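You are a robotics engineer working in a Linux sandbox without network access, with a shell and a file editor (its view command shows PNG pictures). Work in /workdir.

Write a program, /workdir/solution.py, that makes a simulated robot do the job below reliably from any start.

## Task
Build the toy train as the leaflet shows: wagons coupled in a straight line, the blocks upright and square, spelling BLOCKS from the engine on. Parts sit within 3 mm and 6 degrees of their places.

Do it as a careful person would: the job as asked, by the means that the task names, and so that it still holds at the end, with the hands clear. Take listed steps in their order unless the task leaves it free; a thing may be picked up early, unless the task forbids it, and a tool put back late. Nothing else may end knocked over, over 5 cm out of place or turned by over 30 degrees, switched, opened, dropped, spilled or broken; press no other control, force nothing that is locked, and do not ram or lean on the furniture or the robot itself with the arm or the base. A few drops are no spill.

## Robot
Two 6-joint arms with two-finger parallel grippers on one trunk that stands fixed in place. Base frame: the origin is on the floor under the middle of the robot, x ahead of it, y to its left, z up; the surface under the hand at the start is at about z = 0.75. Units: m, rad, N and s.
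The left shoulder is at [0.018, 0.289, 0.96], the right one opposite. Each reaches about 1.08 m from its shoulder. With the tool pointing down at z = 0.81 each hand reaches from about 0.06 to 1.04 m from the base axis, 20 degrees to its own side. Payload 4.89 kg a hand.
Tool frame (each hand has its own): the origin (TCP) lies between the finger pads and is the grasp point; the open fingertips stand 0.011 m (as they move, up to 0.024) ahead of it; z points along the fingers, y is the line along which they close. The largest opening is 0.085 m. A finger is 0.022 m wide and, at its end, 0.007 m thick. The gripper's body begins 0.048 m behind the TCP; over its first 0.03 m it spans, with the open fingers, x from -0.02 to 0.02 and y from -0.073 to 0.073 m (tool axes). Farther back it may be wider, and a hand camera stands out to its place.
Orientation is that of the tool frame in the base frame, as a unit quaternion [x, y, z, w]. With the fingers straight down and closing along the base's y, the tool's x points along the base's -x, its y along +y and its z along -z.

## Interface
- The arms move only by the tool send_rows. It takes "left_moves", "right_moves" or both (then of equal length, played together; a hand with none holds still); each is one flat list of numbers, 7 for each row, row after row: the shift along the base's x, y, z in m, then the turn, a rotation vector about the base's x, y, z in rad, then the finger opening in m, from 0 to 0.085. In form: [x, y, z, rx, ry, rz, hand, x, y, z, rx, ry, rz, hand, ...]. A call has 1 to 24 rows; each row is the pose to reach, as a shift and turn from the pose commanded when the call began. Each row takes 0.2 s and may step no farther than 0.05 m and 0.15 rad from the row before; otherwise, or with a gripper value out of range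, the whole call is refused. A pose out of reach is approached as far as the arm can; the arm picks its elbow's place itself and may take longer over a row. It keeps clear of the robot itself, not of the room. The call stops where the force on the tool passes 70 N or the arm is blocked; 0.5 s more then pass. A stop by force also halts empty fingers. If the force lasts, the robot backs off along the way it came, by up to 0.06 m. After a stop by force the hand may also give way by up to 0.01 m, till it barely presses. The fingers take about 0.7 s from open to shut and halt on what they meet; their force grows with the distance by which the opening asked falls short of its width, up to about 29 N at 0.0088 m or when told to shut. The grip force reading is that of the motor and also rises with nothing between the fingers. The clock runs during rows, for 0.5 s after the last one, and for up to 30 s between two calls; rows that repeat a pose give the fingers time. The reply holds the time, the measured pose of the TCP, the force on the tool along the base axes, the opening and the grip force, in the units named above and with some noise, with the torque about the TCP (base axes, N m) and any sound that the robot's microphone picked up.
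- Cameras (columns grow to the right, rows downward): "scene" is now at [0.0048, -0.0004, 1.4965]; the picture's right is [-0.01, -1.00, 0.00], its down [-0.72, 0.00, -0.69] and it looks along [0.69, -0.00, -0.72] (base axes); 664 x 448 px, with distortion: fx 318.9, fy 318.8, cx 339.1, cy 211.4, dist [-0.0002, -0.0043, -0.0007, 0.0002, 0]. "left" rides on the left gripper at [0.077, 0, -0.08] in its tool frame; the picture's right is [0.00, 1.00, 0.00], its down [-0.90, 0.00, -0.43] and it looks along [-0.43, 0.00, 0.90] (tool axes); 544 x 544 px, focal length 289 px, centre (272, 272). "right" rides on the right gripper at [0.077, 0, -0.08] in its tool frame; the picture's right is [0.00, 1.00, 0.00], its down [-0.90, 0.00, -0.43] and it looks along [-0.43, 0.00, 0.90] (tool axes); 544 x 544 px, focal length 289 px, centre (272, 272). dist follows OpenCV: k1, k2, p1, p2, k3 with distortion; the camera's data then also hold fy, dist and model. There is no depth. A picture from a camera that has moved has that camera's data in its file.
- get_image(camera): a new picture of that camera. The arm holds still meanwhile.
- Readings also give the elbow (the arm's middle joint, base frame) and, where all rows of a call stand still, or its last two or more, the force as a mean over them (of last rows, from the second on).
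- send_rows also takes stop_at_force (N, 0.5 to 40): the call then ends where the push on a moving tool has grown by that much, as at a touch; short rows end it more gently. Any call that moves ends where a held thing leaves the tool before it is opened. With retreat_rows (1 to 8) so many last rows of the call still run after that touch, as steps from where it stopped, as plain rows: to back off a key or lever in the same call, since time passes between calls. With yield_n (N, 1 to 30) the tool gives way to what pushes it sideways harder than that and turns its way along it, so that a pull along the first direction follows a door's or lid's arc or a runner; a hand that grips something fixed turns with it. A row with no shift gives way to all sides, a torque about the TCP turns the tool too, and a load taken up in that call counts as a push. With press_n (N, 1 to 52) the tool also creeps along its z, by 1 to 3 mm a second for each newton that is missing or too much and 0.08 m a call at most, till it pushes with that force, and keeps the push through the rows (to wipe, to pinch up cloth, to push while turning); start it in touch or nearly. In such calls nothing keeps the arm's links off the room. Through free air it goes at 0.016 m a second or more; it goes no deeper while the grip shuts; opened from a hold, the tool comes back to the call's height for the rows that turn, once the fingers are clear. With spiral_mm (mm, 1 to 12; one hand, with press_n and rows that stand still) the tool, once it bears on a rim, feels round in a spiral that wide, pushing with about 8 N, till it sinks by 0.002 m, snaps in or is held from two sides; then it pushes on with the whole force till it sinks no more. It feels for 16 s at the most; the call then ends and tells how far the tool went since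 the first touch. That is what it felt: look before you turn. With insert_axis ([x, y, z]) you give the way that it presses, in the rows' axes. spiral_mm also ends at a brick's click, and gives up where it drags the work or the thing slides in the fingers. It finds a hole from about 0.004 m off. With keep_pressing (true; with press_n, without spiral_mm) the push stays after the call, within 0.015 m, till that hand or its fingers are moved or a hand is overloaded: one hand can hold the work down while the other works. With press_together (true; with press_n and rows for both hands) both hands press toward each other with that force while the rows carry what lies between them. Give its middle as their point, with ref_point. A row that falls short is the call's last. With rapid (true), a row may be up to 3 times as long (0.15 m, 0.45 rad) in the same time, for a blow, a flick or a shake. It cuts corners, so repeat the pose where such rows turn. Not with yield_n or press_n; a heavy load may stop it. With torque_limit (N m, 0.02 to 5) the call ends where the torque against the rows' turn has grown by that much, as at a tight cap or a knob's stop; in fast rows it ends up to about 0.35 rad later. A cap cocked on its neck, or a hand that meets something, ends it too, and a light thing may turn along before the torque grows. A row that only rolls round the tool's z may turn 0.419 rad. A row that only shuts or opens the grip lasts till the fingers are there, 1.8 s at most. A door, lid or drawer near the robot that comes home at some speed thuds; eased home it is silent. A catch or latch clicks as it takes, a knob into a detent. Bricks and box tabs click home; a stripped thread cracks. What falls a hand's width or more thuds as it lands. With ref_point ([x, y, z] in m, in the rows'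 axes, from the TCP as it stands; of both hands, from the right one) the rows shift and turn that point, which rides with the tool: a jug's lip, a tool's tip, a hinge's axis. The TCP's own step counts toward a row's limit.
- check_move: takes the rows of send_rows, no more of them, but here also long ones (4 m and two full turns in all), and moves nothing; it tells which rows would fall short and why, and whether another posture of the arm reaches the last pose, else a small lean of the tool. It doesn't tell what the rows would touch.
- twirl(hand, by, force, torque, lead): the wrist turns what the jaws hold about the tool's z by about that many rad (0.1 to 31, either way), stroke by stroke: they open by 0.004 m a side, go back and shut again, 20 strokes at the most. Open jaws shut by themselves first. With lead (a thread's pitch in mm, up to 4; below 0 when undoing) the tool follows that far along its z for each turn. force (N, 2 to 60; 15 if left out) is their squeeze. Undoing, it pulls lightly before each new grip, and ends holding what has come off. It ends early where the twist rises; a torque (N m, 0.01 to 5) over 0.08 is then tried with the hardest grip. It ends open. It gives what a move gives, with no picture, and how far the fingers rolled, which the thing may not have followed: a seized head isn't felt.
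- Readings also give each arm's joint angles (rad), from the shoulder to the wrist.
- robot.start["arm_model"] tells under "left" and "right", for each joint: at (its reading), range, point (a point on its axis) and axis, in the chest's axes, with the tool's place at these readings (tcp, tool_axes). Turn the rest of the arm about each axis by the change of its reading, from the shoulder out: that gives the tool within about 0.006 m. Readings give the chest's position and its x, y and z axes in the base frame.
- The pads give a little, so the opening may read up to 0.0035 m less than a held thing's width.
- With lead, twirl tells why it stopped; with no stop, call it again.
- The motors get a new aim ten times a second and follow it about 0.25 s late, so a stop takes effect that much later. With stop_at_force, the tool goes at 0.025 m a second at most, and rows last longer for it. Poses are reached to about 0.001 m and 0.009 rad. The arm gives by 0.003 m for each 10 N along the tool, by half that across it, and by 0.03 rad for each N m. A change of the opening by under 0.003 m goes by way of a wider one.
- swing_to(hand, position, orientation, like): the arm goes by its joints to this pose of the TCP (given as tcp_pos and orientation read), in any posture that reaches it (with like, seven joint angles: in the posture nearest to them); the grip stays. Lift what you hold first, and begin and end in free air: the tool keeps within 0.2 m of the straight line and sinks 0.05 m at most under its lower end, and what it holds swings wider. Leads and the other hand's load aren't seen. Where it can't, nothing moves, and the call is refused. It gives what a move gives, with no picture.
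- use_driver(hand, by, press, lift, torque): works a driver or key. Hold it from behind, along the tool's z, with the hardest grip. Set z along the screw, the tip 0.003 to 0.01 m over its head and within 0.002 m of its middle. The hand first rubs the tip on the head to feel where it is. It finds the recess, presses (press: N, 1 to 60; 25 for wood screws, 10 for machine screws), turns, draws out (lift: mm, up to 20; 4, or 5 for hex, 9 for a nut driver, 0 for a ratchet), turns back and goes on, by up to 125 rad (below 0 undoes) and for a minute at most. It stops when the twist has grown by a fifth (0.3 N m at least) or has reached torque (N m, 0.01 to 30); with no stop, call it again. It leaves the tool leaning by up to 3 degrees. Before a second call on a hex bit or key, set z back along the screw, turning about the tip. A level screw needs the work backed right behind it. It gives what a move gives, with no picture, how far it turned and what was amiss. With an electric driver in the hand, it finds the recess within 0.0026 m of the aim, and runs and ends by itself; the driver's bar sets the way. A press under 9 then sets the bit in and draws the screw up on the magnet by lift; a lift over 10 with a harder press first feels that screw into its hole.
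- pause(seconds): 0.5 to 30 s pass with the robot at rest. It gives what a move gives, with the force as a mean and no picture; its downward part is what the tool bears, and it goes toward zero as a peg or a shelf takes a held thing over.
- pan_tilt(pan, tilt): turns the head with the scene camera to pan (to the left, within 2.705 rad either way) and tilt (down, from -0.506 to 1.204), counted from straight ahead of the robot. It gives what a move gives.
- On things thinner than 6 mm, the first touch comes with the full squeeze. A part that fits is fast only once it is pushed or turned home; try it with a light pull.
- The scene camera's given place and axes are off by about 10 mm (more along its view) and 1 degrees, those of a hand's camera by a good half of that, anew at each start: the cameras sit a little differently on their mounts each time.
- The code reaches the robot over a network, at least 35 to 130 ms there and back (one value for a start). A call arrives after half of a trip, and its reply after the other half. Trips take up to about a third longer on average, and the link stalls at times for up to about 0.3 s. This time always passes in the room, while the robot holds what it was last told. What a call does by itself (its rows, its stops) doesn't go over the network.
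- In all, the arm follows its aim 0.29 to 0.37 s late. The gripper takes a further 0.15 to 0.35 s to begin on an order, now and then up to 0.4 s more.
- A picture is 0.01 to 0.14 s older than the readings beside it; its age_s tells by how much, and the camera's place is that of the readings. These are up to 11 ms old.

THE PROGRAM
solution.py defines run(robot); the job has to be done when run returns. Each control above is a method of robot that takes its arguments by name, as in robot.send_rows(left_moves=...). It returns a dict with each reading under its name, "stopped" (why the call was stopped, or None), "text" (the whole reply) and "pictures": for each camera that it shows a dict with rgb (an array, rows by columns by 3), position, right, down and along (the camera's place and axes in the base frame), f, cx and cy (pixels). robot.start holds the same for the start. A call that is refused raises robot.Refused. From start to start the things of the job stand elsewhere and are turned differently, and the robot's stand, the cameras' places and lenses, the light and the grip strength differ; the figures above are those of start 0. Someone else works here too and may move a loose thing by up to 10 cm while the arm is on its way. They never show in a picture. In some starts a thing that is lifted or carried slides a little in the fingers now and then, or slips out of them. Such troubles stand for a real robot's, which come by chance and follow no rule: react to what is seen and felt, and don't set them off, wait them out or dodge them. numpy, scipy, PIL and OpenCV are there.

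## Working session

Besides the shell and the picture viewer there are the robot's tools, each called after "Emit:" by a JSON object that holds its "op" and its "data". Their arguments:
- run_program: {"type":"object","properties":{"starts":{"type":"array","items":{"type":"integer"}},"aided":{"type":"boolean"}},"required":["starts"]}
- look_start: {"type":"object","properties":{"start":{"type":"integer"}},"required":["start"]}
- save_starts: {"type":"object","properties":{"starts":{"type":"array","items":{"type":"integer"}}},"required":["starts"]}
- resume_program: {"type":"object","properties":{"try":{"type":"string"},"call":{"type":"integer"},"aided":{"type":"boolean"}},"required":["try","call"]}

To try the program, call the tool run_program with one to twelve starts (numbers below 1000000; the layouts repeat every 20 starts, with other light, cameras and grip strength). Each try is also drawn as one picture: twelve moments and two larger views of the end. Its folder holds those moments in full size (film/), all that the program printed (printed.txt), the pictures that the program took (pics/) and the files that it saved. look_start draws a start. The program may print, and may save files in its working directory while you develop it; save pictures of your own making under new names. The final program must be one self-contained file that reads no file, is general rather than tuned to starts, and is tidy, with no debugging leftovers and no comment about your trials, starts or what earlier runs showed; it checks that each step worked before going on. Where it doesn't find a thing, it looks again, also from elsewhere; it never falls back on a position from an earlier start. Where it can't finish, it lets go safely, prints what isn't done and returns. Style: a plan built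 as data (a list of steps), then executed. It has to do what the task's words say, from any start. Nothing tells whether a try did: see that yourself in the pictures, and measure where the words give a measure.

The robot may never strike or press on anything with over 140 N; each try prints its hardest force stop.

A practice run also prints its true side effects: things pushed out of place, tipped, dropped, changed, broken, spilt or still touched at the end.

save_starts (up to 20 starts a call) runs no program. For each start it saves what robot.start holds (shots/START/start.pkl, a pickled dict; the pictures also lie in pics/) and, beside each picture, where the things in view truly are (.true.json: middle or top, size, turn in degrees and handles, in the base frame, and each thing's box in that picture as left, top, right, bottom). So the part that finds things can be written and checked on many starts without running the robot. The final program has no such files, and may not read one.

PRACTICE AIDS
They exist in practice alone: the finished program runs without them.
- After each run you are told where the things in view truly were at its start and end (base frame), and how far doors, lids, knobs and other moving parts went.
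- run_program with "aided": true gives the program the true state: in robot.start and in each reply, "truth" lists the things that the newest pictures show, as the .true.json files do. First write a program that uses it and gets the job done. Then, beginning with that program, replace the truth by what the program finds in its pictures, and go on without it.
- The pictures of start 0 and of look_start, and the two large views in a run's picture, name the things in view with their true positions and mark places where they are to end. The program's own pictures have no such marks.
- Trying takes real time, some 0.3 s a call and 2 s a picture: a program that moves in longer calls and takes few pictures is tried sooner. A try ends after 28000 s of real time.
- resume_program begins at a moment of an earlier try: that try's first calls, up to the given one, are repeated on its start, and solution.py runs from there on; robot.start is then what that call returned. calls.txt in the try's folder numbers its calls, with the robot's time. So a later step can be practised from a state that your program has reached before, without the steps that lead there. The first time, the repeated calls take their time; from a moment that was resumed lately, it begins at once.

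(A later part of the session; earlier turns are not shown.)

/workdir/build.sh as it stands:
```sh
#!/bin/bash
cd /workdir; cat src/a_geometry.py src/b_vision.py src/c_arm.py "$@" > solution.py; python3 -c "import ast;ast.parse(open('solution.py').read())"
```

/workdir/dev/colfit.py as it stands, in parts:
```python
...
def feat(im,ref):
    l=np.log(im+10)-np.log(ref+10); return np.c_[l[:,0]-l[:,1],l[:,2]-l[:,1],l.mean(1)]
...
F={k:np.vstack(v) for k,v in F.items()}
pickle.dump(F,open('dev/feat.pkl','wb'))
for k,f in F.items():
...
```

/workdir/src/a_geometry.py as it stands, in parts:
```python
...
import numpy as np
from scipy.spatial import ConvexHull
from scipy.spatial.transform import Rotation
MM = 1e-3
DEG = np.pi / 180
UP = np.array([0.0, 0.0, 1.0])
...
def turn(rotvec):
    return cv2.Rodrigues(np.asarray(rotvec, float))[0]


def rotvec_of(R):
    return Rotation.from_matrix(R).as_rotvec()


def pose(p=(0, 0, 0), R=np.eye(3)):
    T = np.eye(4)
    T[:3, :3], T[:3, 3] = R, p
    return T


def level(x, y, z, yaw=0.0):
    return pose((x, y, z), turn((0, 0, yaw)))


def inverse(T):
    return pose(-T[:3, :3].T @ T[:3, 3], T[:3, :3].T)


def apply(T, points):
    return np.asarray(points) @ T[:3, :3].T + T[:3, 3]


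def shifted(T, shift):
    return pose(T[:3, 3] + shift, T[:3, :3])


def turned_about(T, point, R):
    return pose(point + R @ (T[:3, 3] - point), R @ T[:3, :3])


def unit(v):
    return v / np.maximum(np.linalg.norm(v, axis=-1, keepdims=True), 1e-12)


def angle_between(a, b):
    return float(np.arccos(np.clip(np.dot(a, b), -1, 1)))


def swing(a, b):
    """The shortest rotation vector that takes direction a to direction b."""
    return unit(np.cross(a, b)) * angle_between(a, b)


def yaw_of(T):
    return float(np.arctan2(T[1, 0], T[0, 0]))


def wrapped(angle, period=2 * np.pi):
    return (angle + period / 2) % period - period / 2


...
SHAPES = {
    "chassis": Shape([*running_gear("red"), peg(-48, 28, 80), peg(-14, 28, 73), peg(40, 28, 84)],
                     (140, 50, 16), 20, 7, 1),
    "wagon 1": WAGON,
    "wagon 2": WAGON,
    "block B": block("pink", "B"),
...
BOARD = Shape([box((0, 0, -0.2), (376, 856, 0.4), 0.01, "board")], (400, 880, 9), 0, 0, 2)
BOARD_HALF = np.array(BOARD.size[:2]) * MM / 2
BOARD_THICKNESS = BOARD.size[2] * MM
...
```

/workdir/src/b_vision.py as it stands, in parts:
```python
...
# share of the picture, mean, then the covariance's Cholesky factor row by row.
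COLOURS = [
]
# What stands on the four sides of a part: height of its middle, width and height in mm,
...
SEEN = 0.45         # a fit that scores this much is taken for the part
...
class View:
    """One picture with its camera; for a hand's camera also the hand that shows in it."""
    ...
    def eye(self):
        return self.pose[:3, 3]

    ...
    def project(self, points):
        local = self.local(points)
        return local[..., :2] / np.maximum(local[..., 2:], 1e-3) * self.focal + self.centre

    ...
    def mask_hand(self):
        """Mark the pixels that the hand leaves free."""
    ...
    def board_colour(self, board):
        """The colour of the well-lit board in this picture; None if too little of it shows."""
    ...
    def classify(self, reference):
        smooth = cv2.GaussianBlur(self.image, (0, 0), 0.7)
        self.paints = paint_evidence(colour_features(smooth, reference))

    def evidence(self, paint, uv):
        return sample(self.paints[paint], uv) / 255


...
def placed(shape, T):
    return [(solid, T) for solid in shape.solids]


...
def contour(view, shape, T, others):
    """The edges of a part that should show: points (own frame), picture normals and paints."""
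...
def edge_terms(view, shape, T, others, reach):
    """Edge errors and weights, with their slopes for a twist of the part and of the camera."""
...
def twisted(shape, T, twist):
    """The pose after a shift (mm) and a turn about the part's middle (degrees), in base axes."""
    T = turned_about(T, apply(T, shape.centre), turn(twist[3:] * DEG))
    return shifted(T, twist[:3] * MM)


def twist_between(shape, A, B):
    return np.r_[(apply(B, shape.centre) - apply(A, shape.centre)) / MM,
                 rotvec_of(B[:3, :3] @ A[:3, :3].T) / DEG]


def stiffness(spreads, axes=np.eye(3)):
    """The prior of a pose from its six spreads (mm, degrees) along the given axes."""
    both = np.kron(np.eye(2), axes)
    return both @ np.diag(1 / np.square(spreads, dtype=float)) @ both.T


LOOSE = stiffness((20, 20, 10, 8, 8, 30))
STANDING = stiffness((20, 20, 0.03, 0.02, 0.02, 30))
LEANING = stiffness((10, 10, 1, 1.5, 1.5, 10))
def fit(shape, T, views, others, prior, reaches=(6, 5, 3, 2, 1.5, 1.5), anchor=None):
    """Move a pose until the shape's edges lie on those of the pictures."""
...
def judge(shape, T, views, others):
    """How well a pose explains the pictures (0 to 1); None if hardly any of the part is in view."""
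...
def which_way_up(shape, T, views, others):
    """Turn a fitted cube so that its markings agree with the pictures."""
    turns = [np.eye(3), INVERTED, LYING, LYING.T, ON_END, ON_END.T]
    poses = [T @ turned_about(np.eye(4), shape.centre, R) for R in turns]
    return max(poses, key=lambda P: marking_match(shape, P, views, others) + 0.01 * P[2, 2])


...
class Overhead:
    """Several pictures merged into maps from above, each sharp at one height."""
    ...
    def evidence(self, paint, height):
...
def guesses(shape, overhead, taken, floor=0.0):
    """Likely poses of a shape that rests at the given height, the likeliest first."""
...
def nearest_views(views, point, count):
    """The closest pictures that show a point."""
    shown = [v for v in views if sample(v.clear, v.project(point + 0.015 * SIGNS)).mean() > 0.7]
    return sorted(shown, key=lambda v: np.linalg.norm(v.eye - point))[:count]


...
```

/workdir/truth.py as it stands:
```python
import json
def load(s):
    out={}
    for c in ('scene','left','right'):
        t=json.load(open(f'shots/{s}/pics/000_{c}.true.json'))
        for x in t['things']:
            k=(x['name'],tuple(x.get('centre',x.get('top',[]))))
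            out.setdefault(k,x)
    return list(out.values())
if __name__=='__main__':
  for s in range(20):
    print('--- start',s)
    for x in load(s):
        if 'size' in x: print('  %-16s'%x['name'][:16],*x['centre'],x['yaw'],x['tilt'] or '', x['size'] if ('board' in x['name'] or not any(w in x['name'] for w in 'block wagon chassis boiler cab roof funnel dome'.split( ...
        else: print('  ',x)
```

```bash
cd /workdir && export OMP_NUM_THREADS=1 OPENBLAS_NUM_THREADS=1 && cat > dev/colfit2.py <<'E'
import pickle,numpy as np,re
F=pickle.load(open('dev/feat.pkl','rb'))
def tfit(f,K,nu=7,floor=(.018,.022,.09)):
    o=np.argsort(f[:,2]); mu=[f[c].mean(0) for c in np.array_split(o,K)]; S=[np.cov(f.T)]*K; pi=np.ones(K)/K
    for it in range(60):
        d=np.array([np.einsum('ij,jk,ik->i',f-m,np.linalg.inv(s),f-m) for m,s in zip(mu,S)])
        p=np.array([pi[k]/np.sqrt(np.linalg.det(S[k]))*(1+d[k]/nu)**(-(nu+3)/2) for k in range(K)]); r=p/p.sum(0); w=r*(nu+3)/(nu+d)
        pi=r.mean(1); mu=[(w[k]@f)/w[k].sum() for k in range(K)]
        S=[((f-mu[k]).T*w[k])@(f-mu[k])/r[k].sum()+np.diag(np.square(floor))*.35 for k in range(K)]
    return [(pi[k],mu[k],np.linalg.cholesky(S[k]+np.diag(np.square(floor))*.5)) for k in range(K)]
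neutral=np.array([.12,-.16])
def pure(f):
    d=np.linalg.norm(f[:,:2]-neutral,axis=1); m=np.median(f[:,:2],0)-neutral
    return f[(f[:,:2]-neutral)@m/(m@m)>.55]
rows=[]
for name,f,K,share in [('board',F['mat'],2,6),('table',F['table'],2,5),('wood',F['wood'],2,3),
   ('neutral',F['white'],1,1),('neutral',np.vstack([F['grey'],F['black'],F['tyre']]),1,2),
   *[(c,pure(F[c]),1,1) for c in 'red pink orange yellow green blue purple'.split()],('yellow',pure(F['gold']),1,1)]:
    for pi,mu,L in tfit(f,K):
        rows.append('    ("%s", %.1f, (%.3f, %.3f, %.2f), (%s)),'%(name,share*pi,*mu,', '.join('%.3f'%x for x in L[np.tril_indices(3)])))
print('\n'.join(rows))
s=open('src/b_vision.py').read(); s=re.sub(r'COLOURS = \[\n.*?\]\n# What','COLOURS = [\n'+'\n'.join(rows)+'\n]\n# What',s,flags=re.S); open('src/b_vision.py','w').write(s)
E
python3 dev/colfit2.py && cat > dev/lib.py <<'E'
import os,sys,pickle,time,glob
os.chdir('/workdir'); sys.path.insert(0,'/workdir')
for _f in sorted(glob.glob('src/*.py')): exec(compile(open(_f).read(),_f,'exec'))
import truth
PAL={'board':(40,40,90),'table':(90,60,30),'wood':(240,210,150),'white':(255,255,255),'black':(0,0,0),'grey':(128,128,128),'red':(255,0,0),'pink':(255,140,200),'orange':(255,130,0),'yellow':(255,255,0),'green':(0,200,0),'blue':(0,120,255),'purple':(160,0,255)}
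def paintmap(v):
    ks=list(v.paints); a=np.argmax([v.paints[k] for k in ks],0); return np.uint8([PAL[k] for k in ks])[a]
def save(name,ims,cols=4,z=1):
    ims=[np.uint8(i) for i in ims]; h=max(i.shape[0] for i in ims); w=max(i.shape[1] for i in ims)
    ims=[np.pad(i,((0,h-i.shape[0]),(0,w-i.shape[1]),(0,0))) for i in ims]
    while len(ims)%cols: ims.append(ims[0]*0)
    m=np.vstack([np.hstack(ims[i:i+cols]) for i in range(0,len(ims),cols)])
    cv2.imwrite('pics/'+name+'.png',cv2.resize(m[...,::-1],None,fx=z,fy=z,interpolation=cv2.INTER_AREA))
E
cat > dev/t2.py <<'E'
exec(open('/workdir/dev/lib.py').read())
ims=[]
for s in (0,2,9,15):
    b,out=pickle.load(open(f'runs/005_start{s}/survey.pkl','rb'))
    for i in (0,6):
        v=View(out[i][1],out[i][0]); t=time.time(); ref=v.board_colour(b); v.classify(ref); print(ref,time.time()-t)
        ims+=[v.image[:400],(paintmap(v)*v.clear[...,None])[:400]]
save('m',ims,4,.85)
E
python3 dev/t2.py
```

```text
    ("board", 0.3, (0.310, -0.337, 0.03), (0.049, -0.041, 0.066, -0.014, -0.044, 0.240)),
    ("board", 5.7, (0.001, -0.000, -0.07), (0.021, -0.003, 0.025, -0.007, 0.023, 0.137)),
    ("table", 0.8, (0.343, -0.419, -0.05), (0.022, -0.008, 0.034, 0.028, 0.037, 0.147)),
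    ("table", 4.2, (0.329, -0.366, 0.14), (0.026, -0.020, 0.036, -0.029, 0.022, 0.114)),
    ("wood", 0.8, (0.311, -0.467, -0.11), (0.033, -0.037, 0.047, -0.048, 0.007, 0.183)),
    ("wood", 2.2, (0.280, -0.437, 0.29), (0.036, -0.018, 0.034, -0.043, 0.020, 0.120)),
    ("neutral", 1.0, (0.127, -0.172, 0.54), (0.022, -0.006, 0.030, -0.011, 0.022, 0.189)),
    ("neutral", 2.0, (0.113, -0.140, -0.47), (0.037, -0.032, 0.039, 0.064, -0.103, 0.362)),
    ("red", 1.0, (0.869, -0.234, -0.23), (0.090, -0.018, 0.049, -0.074, -0.074, 0.248)),
    ("pink", 1.0, (0.498, -0.004, 0.23), (0.058, 0.003, 0.039, -0.025, -0.073, 0.239)),
    ("orange", 1.0, (0.554, -0.671, -0.09), (0.058, -0.067, 0.080, -0.138, -0.115, 0.222)),
    ("yellow", 1.0, (0.265, -0.920, 0.12), (0.043, -0.088, 0.103, -0.122, 0.018, 0.179)),
    ("green", 1.0, (-0.326, -0.537, -0.14), (0.065, 0.032, 0.045, 0.129, -0.105, 0.202)),
    ("blue", 1.0, (-0.296, 0.185, -0.09), (0.072, -0.027, 0.033, 0.037, 0.029, 0.263)),
    ("purple", 1.0, (0.347, 0.289, 0.01), (0.035, 0.030, 0.038, 0.010, -0.037, 0.246)),
    ("yellow", 1.0, (0.324, -1.004, -0.28), (0.036, -0.074, 0.098, 0.067, -0.022, 0.292)),
[ 83.62988  99.59375 114.29199] 0.3184685707092285
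[ 87.5625  103.24414 118.80469] 0.28621840476989746
[ 79.76758   99.56836  123.703125] 0.29433512687683105
[109.6875  123.      145.49023] 0.34538888931274414
[ 94.      108.25    125.73633] 0.31374526023864746
[ 96.0625 112.     134.0498] 0.355241060256958
[ 89.82178 105.42969 121.1875 ] 0.3717195987701416
[ 88.84961 105.36914 121.83203] 0.3303835391998291
```

View /workdir/pics/m.png

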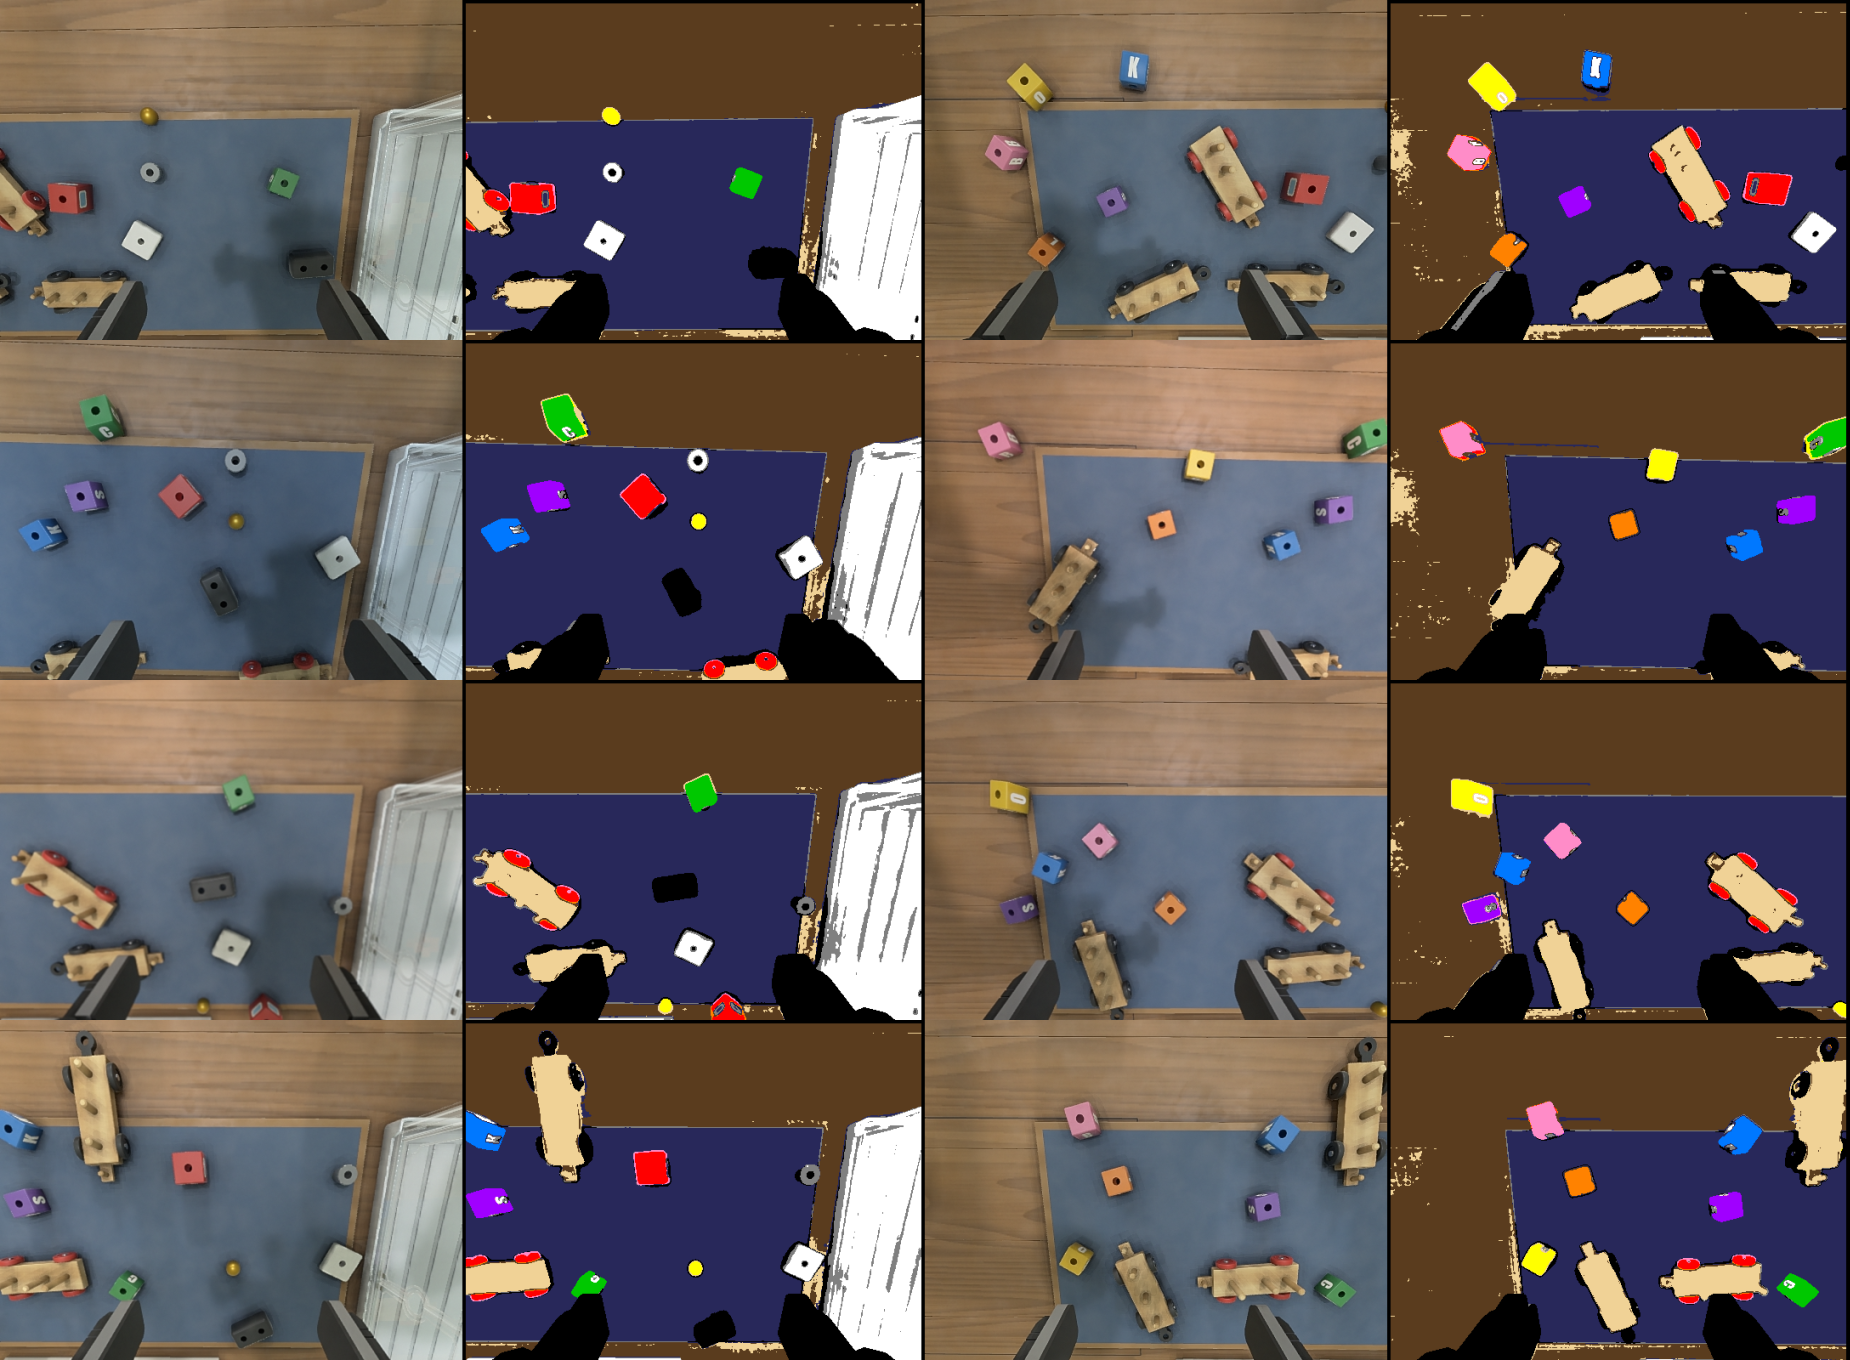

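```bash
cd /workdir && export OMP_NUM_THREADS=1 OPENBLAS_NUM_THREADS=1 && sed -i "s/('board',F\['mat'\],2,6)/('board',F['mat'][abs(F['mat'][:,0])<.13],2,6)/" dev/colfit2.py && python3 dev/colfit2.py | head -2 && cat > src/d_scene.py <<'E'


# ---------------------------------------------------------------- what is where

TABLE = 0.75
# Furniture beside the board, as (low, high) corners in the board's frame.
CASE = np.array([(-0.28, 0.452, -0.1), (0.45, 1.0, 0.218)])
LEAFLET = np.array([(0.214, -0.31, -0.1), (0.45, 0.25, 0.275)])
LEAFLET_LEAN = 27 * DEG


class Scene:
    """The poses of the board and the parts, kept up to date from pictures."""

    def __init__(self, board):
        self.board = board
        self.poses = {}
        self.hosts = {}                 # for each part on a peg, the vehicle that carries it

    def centre(self, name):
        return apply(self.poses[name], SHAPES[name].centre)

    def riders(self, name):
        return [rider for rider, host in self.hosts.items() if host == name]

    def put(self, name, T):
        """Note a part's pose; what rides on it goes along."""
        for rider in self.riders(name):
            self.poses[rider] = T @ inverse(self.poses[name]) @ self.poses[rider]
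        self.poses[name] = T

    def forget(self, name):
        for part in (name, *self.riders(name)):
            self.poses.pop(part, None)
            self.hosts.pop(part, None)

    def around(self, name, point, reach=0.25):
        """The solids of the other parts near a point."""
        return [piece for other, T in self.poses.items()
                if other != name and np.linalg.norm(self.centre(other) - point) < reach
                for piece in placed(SHAPES[other], T)]

    def ground(self, points):
        """The height of the board or the table under each point."""
        local = apply(inverse(self.board), points)
        return self.board[2, 3] - BOARD_THICKNESS * (np.abs(local[..., :2]) > BOARD_HALF).any(-1)

    def grounded(self, shape, T):
        """A pose raised or lowered until the part touches the ground."""
        points = apply(T, np.vstack([shape.vertices, shape.skin]))
        return shifted(T, (self.ground(points) - points[:, 2]).max() * UP)

    def levelled(self, shape, T):
        """The nearest pose in which a part lies flat on the ground."""
        ups = [R[2] for R in (np.eye(3), *shape.rests)]
        up = T[2, :3]
        if shape.symmetry == 0:
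            ups = [np.r_[unit(up[:2]) * np.hypot(*u[:2]), u[2]] for u in ups]
        elif shape.symmetry > 1:
            ups = np.vstack([np.eye(3), -np.eye(3)])
        up = T[:3, :3] @ max(ups, key=lambda u: u @ up)
        return self.grounded(shape, turned_about(T, apply(T, shape.centre), turn(swing(up, UP))))

    def lies_flat(self, name):
        shape, T = SHAPES[name], self.poses[name]
        return np.abs(twist_between(shape, T, self.levelled(shape, T))).max() < 0.3

    def furniture_gap(self, points):
        """How far each point is from the case and from the leaflet, which leans back."""
        local = apply(inverse(self.board), points)
        upright = local - np.outer(local[:, 2] * np.tan(LEAFLET_LEAN), (1, 0, 0))
        return np.minimum(np.maximum(CASE[0] - local, local - CASE[1]).max(1),
                          np.maximum(LEAFLET[0] - upright, upright - LEAFLET[1]).max(1))

    def settle(self, name, T, views):
        """Fit a part from a rough pose, both lying flat and leaning; the better one with its score."""
        shape = SHAPES[name]
        others = self.around(name, apply(T, shape.centre))
        T = fit(shape, T, views, others, LOOSE, (9, 7, 6, 5, 4, 3))
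        leaning = fit(shape, T, views, others, LEANING, (3, 2, 1.5), self.grounded(shape, T))
        flat = fit(shape, self.levelled(shape, T), views, others, STANDING, (4, 3, 2, 1.5))
        gap = abs(self.grounded(shape, leaning)[2, 3] - leaning[2, 3])
        return max([((judge(shape, flat, views, others) or 0) + 0.04, flat),
                    ((judge(shape, leaning, views, others) or 0) - min(0.15, 15 * gap), leaning)],
                   key=lambda item: item[0])

    def overhead(self, views, near=None):
        """A map of the whole work place, or of the surroundings of a point."""
        if near is None:
            return Overhead(views, self.board, (-0.48, -0.68), (0.3, 0.52))
        middle = apply(inverse(self.board), near)[:2]
        return Overhead(views, self.board, middle - 0.24, middle + 0.24)

    def find(self, name, overhead):
        """Search the pictures for a part."""
        shape, cells = SHAPES[name], apply(overhead.frame, overhead.cells)
        taken = np.uint8(self.furniture_gap(cells) < 0.005).reshape(overhead.size)
        for other in self.poses.keys() - {name}:
            body = apply(inverse(overhead.frame) @ self.poses[other], SHAPES[other].solids[0].vertices)
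            corners = ((body[:, :2] - overhead.low) / overhead.CELL).astype(np.int32)[:, ::-1]
            cv2.fillConvexPoly(taken, cv2.convexHull(corners.copy()), 1)
        best, tried = (SEEN, None, []), []
        for T in guesses(shape, overhead, taken > 0):
            middle = apply(T, shape.centre)
            near = [P for P in tried if np.linalg.norm(apply(P, shape.centre) - middle) < 0.03]
            if len(near) >= 3 or any(np.abs(twist_between(shape, T, P)[3:]).max() < 25 for P in near):
                continue
            tried.append(T)
            views = nearest_views(overhead.views, middle, 5)
            score, T = self.settle(name, self.grounded(shape, T), views)
            if score > best[0]:
                best = (score, T, views)
            if len(tried) >= 8 or best[0] > 0.7 and len(tried) >= 1 + shape.is_vehicle:
                break
        score, T, views = best
        if T is None:
            return False
        if shape.marking:
            T = which_way_up(shape, T, views, self.around(name, apply(T, shape.centre)))
            score, T = self.settle(name, T, views)
        self.put(name, T)
        self.score = score
        return True

    def calibrate(self, views, arms, reaches):
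        """Fit the cameras' mounts, the table's height, the board and the known parts together."""
        names = list(self.poses)
        things = [(BOARD, STANDING)] + [(SHAPES[n], STANDING if self.lies_flat(n) else LEANING) for n in names]
        hands = [arm.name for arm in arms]
        for reach in reaches:
            poses = [self.board] + [self.poses[n] for n in names]
            normal = block_diag(*[stiffness((6, 6, 6, 0.7, 0.7, 0.7))] * len(arms),
                                *[prior for _, prior in things], HEIGHT_PRIOR)
            pull = np.zeros(len(normal))
            pull[-1] = HEIGHT_PRIOR * (TABLE + BOARD_THICKNESS - self.board[2, 3]) / MM
            for k, (name, (shape, _), T) in enumerate(zip([None, *names], things, poses)):
                others = self.around(name, T[:3, 3], 0.25 if name else 1.0)
                for view in views:
                    error, weight, of_part, of_camera = edge_terms(view, shape, T, others, reach)
                    slopes = np.c_[of_camera, of_part, of_part[:, 2]]
                    index = np.r_[6 * hands.index(view.hand) + np.arange(6), 6 * (len(arms) + k) + np.arange(6), -1]
                    normal[np.ix_(index, index)] += slopes.T @ (slopes * weight[:, None])
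                    pull[index] += slopes.T @ (weight * error)
            change = np.linalg.solve(normal, pull)
            twists = change[:-1].reshape(-1, 6)
            for arm, twist in zip(arms, twists):
                arm.mount = arm.mount @ pose(twist[:3] * MM, turn(twist[3:] * DEG))
            poses = [shifted(twisted(shape, T, twist), change[-1] * MM * UP)
                     for (shape, _), T, twist in zip(things, poses, twists[len(arms):])]
            self.board = level(*poses[0][:3, 3], yaw_of(poses[0]))
            self.poses.update(zip(names, poses[1:]))
            for view in views:
                view.pose = view.given @ arms[hands.index(view.hand)].mount
        for view in views:
            view.mask_hand()
HEIGHT_PRIOR = 1.0
E
sed -i 's/^from scipy.spatial import ConvexHull/from scipy.linalg import block_diag\nfrom scipy.spatial import ConvexHull/' src/a_geometry.py
sed -i 's/shape.skin\]))$/shape.skin]))/' src/d_scene.py
cat >> dev/lib.py <<'E'
class FakeArm:
    def __init__(s,n): s.name=n; s.mount=np.eye(4)
KEY={'pink':'block B','orange':'block L','yellow':'block O','green':'block C','blue':'block K','purple':'block S'}
def keyof(n):
    if 'peg block' in n: return KEY[n.split()[0]]
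    for k in ('chassis','wagon','boiler','cab','roof','funnel','dome'):
        if k in n: return k
def compare(sc,things):
    out=[]
    for x in things:
        k=keyof(x['name']) if 'size' in x else None
        if not k: continue
        ns=[n for n in sc.poses if n.startswith(k)]
        if not ns: out.append(k+' MISSING'); continue
        def mid(n):
            v=SHAPES[n].vertices; return apply(sc.poses[n],(v.min(0)+v.max(0))/2)
        n=min(ns,key=lambda n:np.linalg.norm(mid(n)-x['centre'])); T=sc.poses[n]; sym=SHAPES[n].symmetry
        d=(mid(n)-x['centre'])/MM; tilt=angle_between(T[:3,2],UP)/DEG
        dy=wrapped(yaw_of(T)/DEG-x['yaw'],360/sym) if sym and tilt<45 else 0
        bad=np.linalg.norm(d)>1.8 or abs(dy)>2 or abs(tilt-x['tilt'])>2
        out.append(('!! ' if bad else '')+'%s %s y%.1f t%.0f/%d'%(n,d.round(1),dy,tilt,x['tilt']))
    return out
def draw(v,items,z=1):
    im=cv2.resize(np.uint8(v.image),None,fx=z,fy=z,interpolation=cv2.INTER_CUBIC)
    for i,(sh,T) in enumerate(items):
        oth=[p for j,(s2,T2) in enumerate(items) if j!=i and s2 is not BOARD for p in placed(s2,T2)]
        P,n,_=contour(v,sh,T,oth)
        for p in v.project(apply(T,P)): cv2.circle(im,tuple(np.round(p*z+(z-1)/2).astype(int)),0 if z<2 else 1,(0,255,0),-1)
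    return im
E
cat > dev/t3.py <<'E'
exec(open('/workdir/dev/lib.py').read())
for s in map(int,sys.argv[1:]):
    b,out=pickle.load(open(f'runs/005_start{s}/survey.pkl','rb'))
    views=[View(p,h) for h,p in out]; t=time.time()
    for v in views: v.classify(v.board_colour(b))
    sc=Scene(b); arms=[FakeArm('left'),FakeArm('right')]
    def show(tag): print(tag,'%.1fs'%(time.time()-t),sc.board[:3,3].round(4),round(yaw_of(sc.board)/DEG,2),*[np.r_[a.mount[:3,3]/MM,rotvec_of(a.mount[:3,:3])/DEG].round(2) for a in arms])
    sc.calibrate(views,arms,(24,20,14,10,6,4,3,2)); show('board')
    oh=sc.overhead(views)
    for n in SHAPES:
        t0=time.time(); ok=sc.find(n,oh); print(n,ok and round(sc.score,2),'%.1fs'%(time.time()-t0),end='; ')
    print(); sc.calibrate(views,arms,(3,2,1.5)); show('all')
    print('\n'.join(compare(sc,truth.load(s))))
    save('m',[draw(views[i],[(BOARD,sc.board)]+[(SHAPES[n],T) for n,T in sc.poses.items()],2)[:800] for i in (0,6)],2)
E
python3 dev/t3.py 0
```

```text
    ("board", 0.6, (0.005, -0.020, -0.34), (0.029, -0.003, 0.028, -0.039, 0.024, 0.149)),
    ("board", 5.4, (0.000, 0.001, -0.05), (0.021, -0.003, 0.025, -0.002, 0.009, 0.118)),
board 4.4s [0.7915 0.0103 0.7586] 0.01 [ 0.36 -1.26 -4.89  0.14 -0.27  0.65] [ 4.87  4.15  1.56 -0.54 -0.32  0.24]
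chassis 0.94 4.5s; wagon 1 0.94 4.6s; wagon 2 0.92 4.6s; block B 0.9 1.2s; block L 0.9 1.4s; block O 0.94 0.7s; block C 0.92 1.3s; block K 0.72 1.9s; block S 0.94 1.6s; cab 0.86 1.8s; boiler 0.88 1.2s; roof 0.94 1.3s; funnel 0.91 1.1s; dome 0.9 0.9s; 
all 37.1s [0.7916 0.0102 0.7586] 0.01 [ 0.81 -1.37 -4.66  0.13 -0.31  0.63] [ 4.81  4.1   1.89 -0.54 -0.33  0.23]
chassis [-0.5 -0.1 -0.2] y-0.5 t0/0
wagon 1 [-0.6  0.2 -0.3] y0.0 t0/0
wagon 2 [-0.9  0.2 -0.3] y0.4 t0/0
boiler [-0.4 -0.3 -0.3] y-0.2 t0/0
cab [-0.5  0.1  0.3] y0.2 t0/0
roof [-0.5 -0.1 -0.2] y-0.4 t0/0
funnel [-0.5 -0.2 -0.3] y0.0 t0/0
dome [-0.3 -0.3 -0.4] y0.0 t0/0
block B [-0.3  0.9  0.1] y-1.0 t13/12
block L [-0.4  0.6 -0.3] y0.3 t0/0
block O [ 0.1  0.5 -0. ] y-0.4 t15/15
block C [-0.5 -0.3 -0.3] y-0.1 t0/0
block K [-0.4  0.7 -0.3] y0.0 t90/90
block S [-0.4  0.4 -0.3] y0.3 t0/0
```

```bash
cd /workdir && export OMP_NUM_THREADS=1 OPENBLAS_NUM_THREADS=1 && (python3 dev/t3.py 2 > /tmp/a.txt & python3 dev/t3.py 9 15 > /tmp/b.txt; wait; cat /tmp/a.txt /tmp/b.txt)
```

```text
board 4.2s [0.6926 0.01   0.7591] -0.05 [-4.61  2.27 16.27 -0.43  0.27  0.21] [ -4.3   -5.84 -11.03   0.25  -0.29   0.17]
chassis 0.89 4.3s; wagon 1 0.92 4.6s; wagon 2 0.86 4.6s; block B 0.77 0.8s; block L 0.94 1.4s; block O 0.89 1.3s; block C 0.82 1.2s; block K 0.96 1.5s; block S 0.88 1.2s; cab 0.93 1.4s; boiler 0.89 1.3s; roof 0.84 1.3s; funnel 0.87 1.1s; dome 0.91 1.0s; 
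all 35.7s [0.6926 0.01   0.7592] -0.05 [-4.76  2.4  15.97 -0.42  0.28  0.22] [ -4.35  -5.62 -11.22   0.28  -0.28   0.18]
chassis [ 1.   0.6 -0. ] y0.4 t8/9
wagon 1 [ 0.8 -0.2  0.2] y-0.5 t0/0
wagon 2 [-0.3  0.   0.2] y-0.4 t0/0
boiler [0.8 0.3 0.2] y-0.3 t0/0
cab [0.6 0.1 0.3] y0.1 t0/0
roof [0.9 0.3 0.3] y0.4 t0/0
funnel [0.7 0.2 0.3] y0.0 t0/0
dome [ 0.7 -0.1  0.1] y0.0 t0/0
block B [0.4 0.1 0.3] y0.7 t0/0
block L [ 0.3 -0.3  0.3] y-0.2 t0/0
block O [ 0.3 -0.2  0.3] y0.3 t0/0
block C [0.9 0.1 0. ] y0.6 t15/15
block K [ 0.5 -0.1  0.3] y-0.0 t0/0
block S [0.5 0.1 0.3] y0.0 t0/0
board 4.3s [0.7421 0.0604 0.7588] 0.07 [ 3.16  0.5  -4.78 -0.3  -0.21 -0.13] [ 3.11  0.6  -2.6   0.09  0.51 -0.03]
chassis 0.92 4.7s; wagon 1 0.89 4.3s; wagon 2 0.89 4.3s; block B 0.93 1.5s; block L 0.94 1.4s; block O 0.92 0.8s; block C 0.81 1.2s; block K 0.87 1.5s; block S 0.84 1.4s; cab False 3.8s; boiler 0.82 1.3s; roof 0.88 1.2s; funnel 0.61 5.8s; dome 0.81 0.9s; 
all 42.3s [0.7421 0.0604 0.759 ] 0.06 [ 3.38  0.59 -4.8  -0.28 -0.22 -0.13] [ 3.05  0.52 -2.58  0.07  0.49 -0.01]
chassis [-0.3  0.8  0.1] y-0.1 t0/0
wagon 1 [0.3 0.5 0.1] y-0.2 t0/0
wagon 2 [0.3 0.3 0. ] y0.4 t0/0
boiler [-0.1  0.2  0.1] y0.2 t0/0
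cab MISSING
roof [0.2 0.5 0.1] y0.3 t0/0
!! funnel [ 2.005e+02 -7.264e+02  1.000e-01] y0.0 t180/0
dome [ 0.   0.4 -0. ] y0.0 t0/0
block B [0.3 0.3 0.1] y0.5 t0/0
block L [0.4 0.3 0.1] y-0.2 t0/0
block O [ 0.1  1.  -0.1] y0.2 t26/25
block C [-0.3  0.1  0.1] y0.3 t0/0
block K [0.3 0.4 0.1] y0.1 t0/0
block S [0.6 1.1 0.4] y0.3 t16/16
board 3.9s [ 0.6414 -0.0902  0.7585] 0.06 [-1.01 -0.95 -2.11 -0.12  0.29 -0.21] [-2.71 -3.75 -7.47 -0.21 -0.12 -0.18]
chassis 0.95 3.9s; wagon 1 0.92 4.2s; wagon 2 0.86 4.3s; block B 0.89 1.0s; block L 0.94 1.2s; block O 0.94 1.3s; block C 0.89 1.3s; block K 0.85 1.5s; block S 0.94 1.4s; cab 0.85 1.6s; boiler 0.9 1.0s; roof 0.91 1.0s; funnel 0.86 2.3s; dome 0.93 1.1s; 
all 35.4s [ 0.6414 -0.0903  0.7586] 0.06 [-0.72 -1.25 -1.94 -0.15  0.26 -0.22] [-2.77 -3.65 -7.55 -0.21 -0.13 -0.19]
chassis [-0.6 -0.  -0.3] y0.5 t0/0
wagon 2 [-0.1 -0.8  0. ] y0.5 t6/6
wagon 1 [-0.5  0.2 -0.3] y-0.3 t0/0
boiler [-1.  -0.2 -0.3] y0.1 t0/0
cab [-0.8 -0.5 -0.2] y-0.1 t0/0
roof [-1.  -0.4 -0.3] y-0.2 t0/0
funnel [-0.9 -0.6 -0.3] y0.0 t0/0
dome [-1.  -0.5 -0.4] y0.0 t0/0
block B [-0.3 -0.4 -0.3] y0.2 t0/0
block L [-0.3 -0.2 -0.3] y-0.3 t0/0
block O [-0.3 -0.2 -0.3] y-0.3 t0/0
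block C [-0.7 -0.2 -0.3] y0.7 t0/0
block K [-0.6 -0.3 -0.2] y0.5 t0/0
block S [-0.6 -0.2 -0.2] y-0.4 t0/0
```

```bash
cd /workdir && export OMP_NUM_THREADS=1 OPENBLAS_NUM_THREADS=1 && cat > dev/t4.py <<'E'
exec(open('/workdir/dev/lib.py').read())
s=9
for x in truth.load(s):
    if x['name'].split()[-1] in('cab','funnel'): print(x)
b,out=pickle.load(open(f'runs/005_start{s}/survey.pkl','rb'))
views=[View(p,h) for h,p in out]
for v in views: v.classify(v.board_colour(b))
sc=Scene(b); arms=[FakeArm('left'),FakeArm('right')]
sc.calibrate(views,arms,(24,20,14,10,6,4,3,2))
ims=[]
for n in('cab','funnel'):
    x=[x for x in truth.load(s) if n in x['name']][0]; c=np.array(x['centre'])
    T=level(*c[:2],.759,x['yaw']*DEG); vs=nearest_views(views,c,5); print(n,len(vs),sc.furniture_gap(c[None]))
    score,T=sc.settle(n,sc.grounded(SHAPES[n],T),vs); print(score,T.round(3))
    for v in (vs+vs)[:5]:
        u=v.project(c).astype(int); d=draw(v,[(SHAPES[n],T)],4); p=cv2.resize(paintmap(v),None,fx=4,fy=4,interpolation=0)
        ims.append(np.vstack([np.pad(i,((160,160),(160,160),(0,0)))[u[1]*4:u[1]*4+320,u[0]*4:u[0]*4+320] for i in(d,p)]))
save('m',ims,5,.9)
E
python3 dev/t4.py
```

```text
{'name': 'red cab', 'centre': [0.932, 0.362, 0.782], 'size': [0.042, 0.042, 0.046], 'yaw': 49.0, 'tilt': 0, 'foot_top_z': [0.759, 0.805], 'box': [229, 149, 247, 168]}
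{'name': 'grey funnel', 'centre': [0.725, 0.478, 0.775], 'size': [0.029, 0.029, 0.032], 'yaw': 144.0, 'tilt': 0, 'foot_top_z': [0.759, 0.791], 'box': [185, 194, 196, 206]}
cab 5 [0.05136933]
0.8813599606618182 [[ 0.65  -0.76   0.     0.932]
 [ 0.76   0.65   0.     0.363]
 [-0.    -0.     1.     0.759]
 [ 0.     0.     0.     1.   ]]
funnel 5 [0.03438102]
0.7581496960971439 [[-0.74  -0.673 -0.     0.725]
 [ 0.673 -0.74   0.     0.479]
 [-0.     0.     1.     0.759]
 [ 0.     0.     0.     1.   ]]
```

View /workdir/pics/m.png

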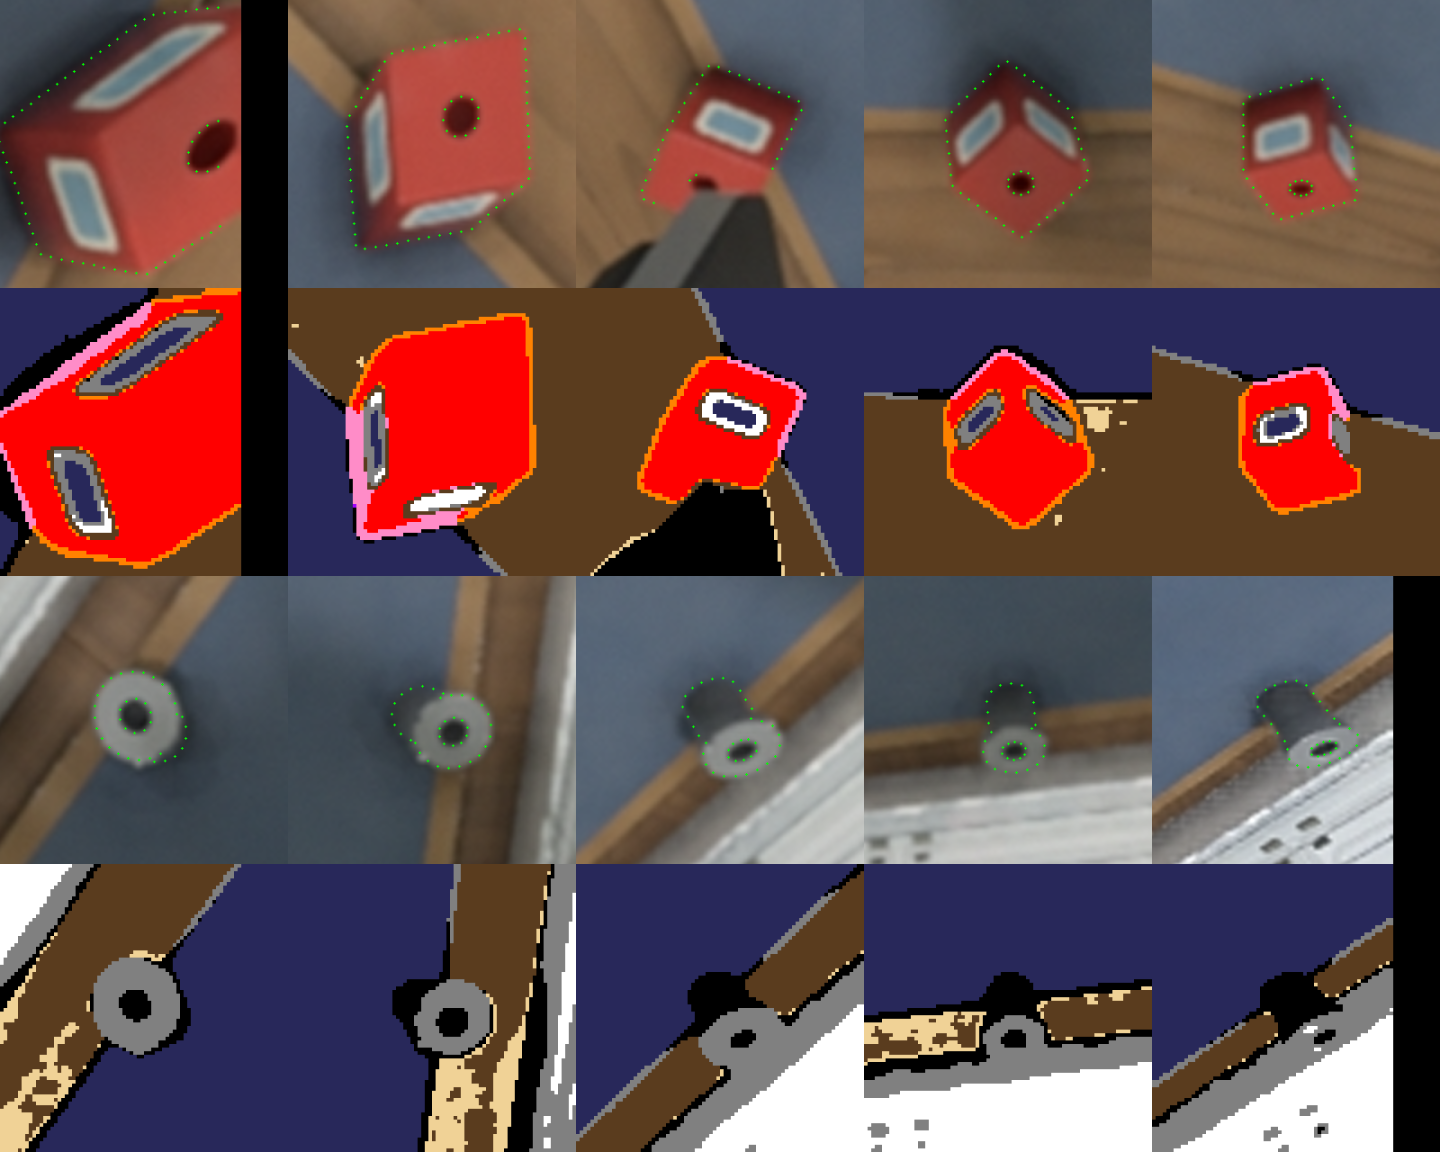

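```bash
cd /workdir && export OMP_NUM_THREADS=1 OPENBLAS_NUM_THREADS=1 && cat > dev/t4.py <<'E'
exec(open('/workdir/dev/lib.py').read())
s=9
b,out=pickle.load(open(f'runs/005_start{s}/survey.pkl','rb'))
views=[View(p,h) for h,p in out]
for v in views: v.classify(v.board_colour(b))
sc=Scene(b); arms=[FakeArm('left'),FakeArm('right')]
sc.calibrate(views,arms,(24,20,14,10,6,4,3,2))
oh=sc.overhead(views); taken=(sc.furniture_gap(apply(oh.frame,oh.cells))<.005).reshape(oh.size)
for n in('cab','funnel'):
    for T in guesses(SHAPES[n],oh,taken)[:6]:
        c=apply(T,SHAPES[n].centre); vs=nearest_views(views,c,5); score,P=sc.settle(n,sc.grounded(SHAPES[n],T),vs)
        print(n,c.round(3),T[2,2].round(1),round(yaw_of(T)/DEG),round(score,2),apply(P,SHAPES[n].centre).round(3))
save('m',[np.dstack([oh.evidence(p,.024)*255]*2+[taken*120])[::-1,::-1] for p in('red','grey','black','white')],2,1.3)
E
python3 dev/t4.py
```

```text
cab [0.949 0.368 0.782] 1.0 45 0.44 [0.935 0.362 0.783]
cab [0.947 0.368 0.782] 1.0 68 0.9 [0.932 0.363 0.782]
cab [0.949 0.368 0.78 ] 0.0 45 0.43 [0.937 0.364 0.78 ]
cab [0.949 0.363 0.782] 1.0 23 0.43 [0.936 0.36  0.783]
cab [0.949 0.371 0.782] 1.0 0 0.22 [0.95  0.37  0.782]
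cab [0.947 0.366 0.78 ] 0.0 135 0.61 [0.934 0.363 0.78 ]
funnel [ 0.842 -0.002  0.775] 1.0 0 0.4 [0.84  0.001 0.774]
funnel [ 0.927 -0.249  0.775] 1.0 0 0.35 [ 0.931 -0.25   0.775]
funnel [ 0.842 -0.002  0.775] -1.0 0 0.35 [ 0.844 -0.001  0.775]
funnel [ 0.927 -0.249  0.775] -1.0 0 0.48 [ 0.927 -0.249  0.775]
funnel [ 0.842 -0.002  0.771] 0.1 -180 0.4 [0.846 0.001 0.774]
funnel [ 0.842 -0.002  0.771] 0.1 0 0.41 [ 0.847 -0.     0.771]
```

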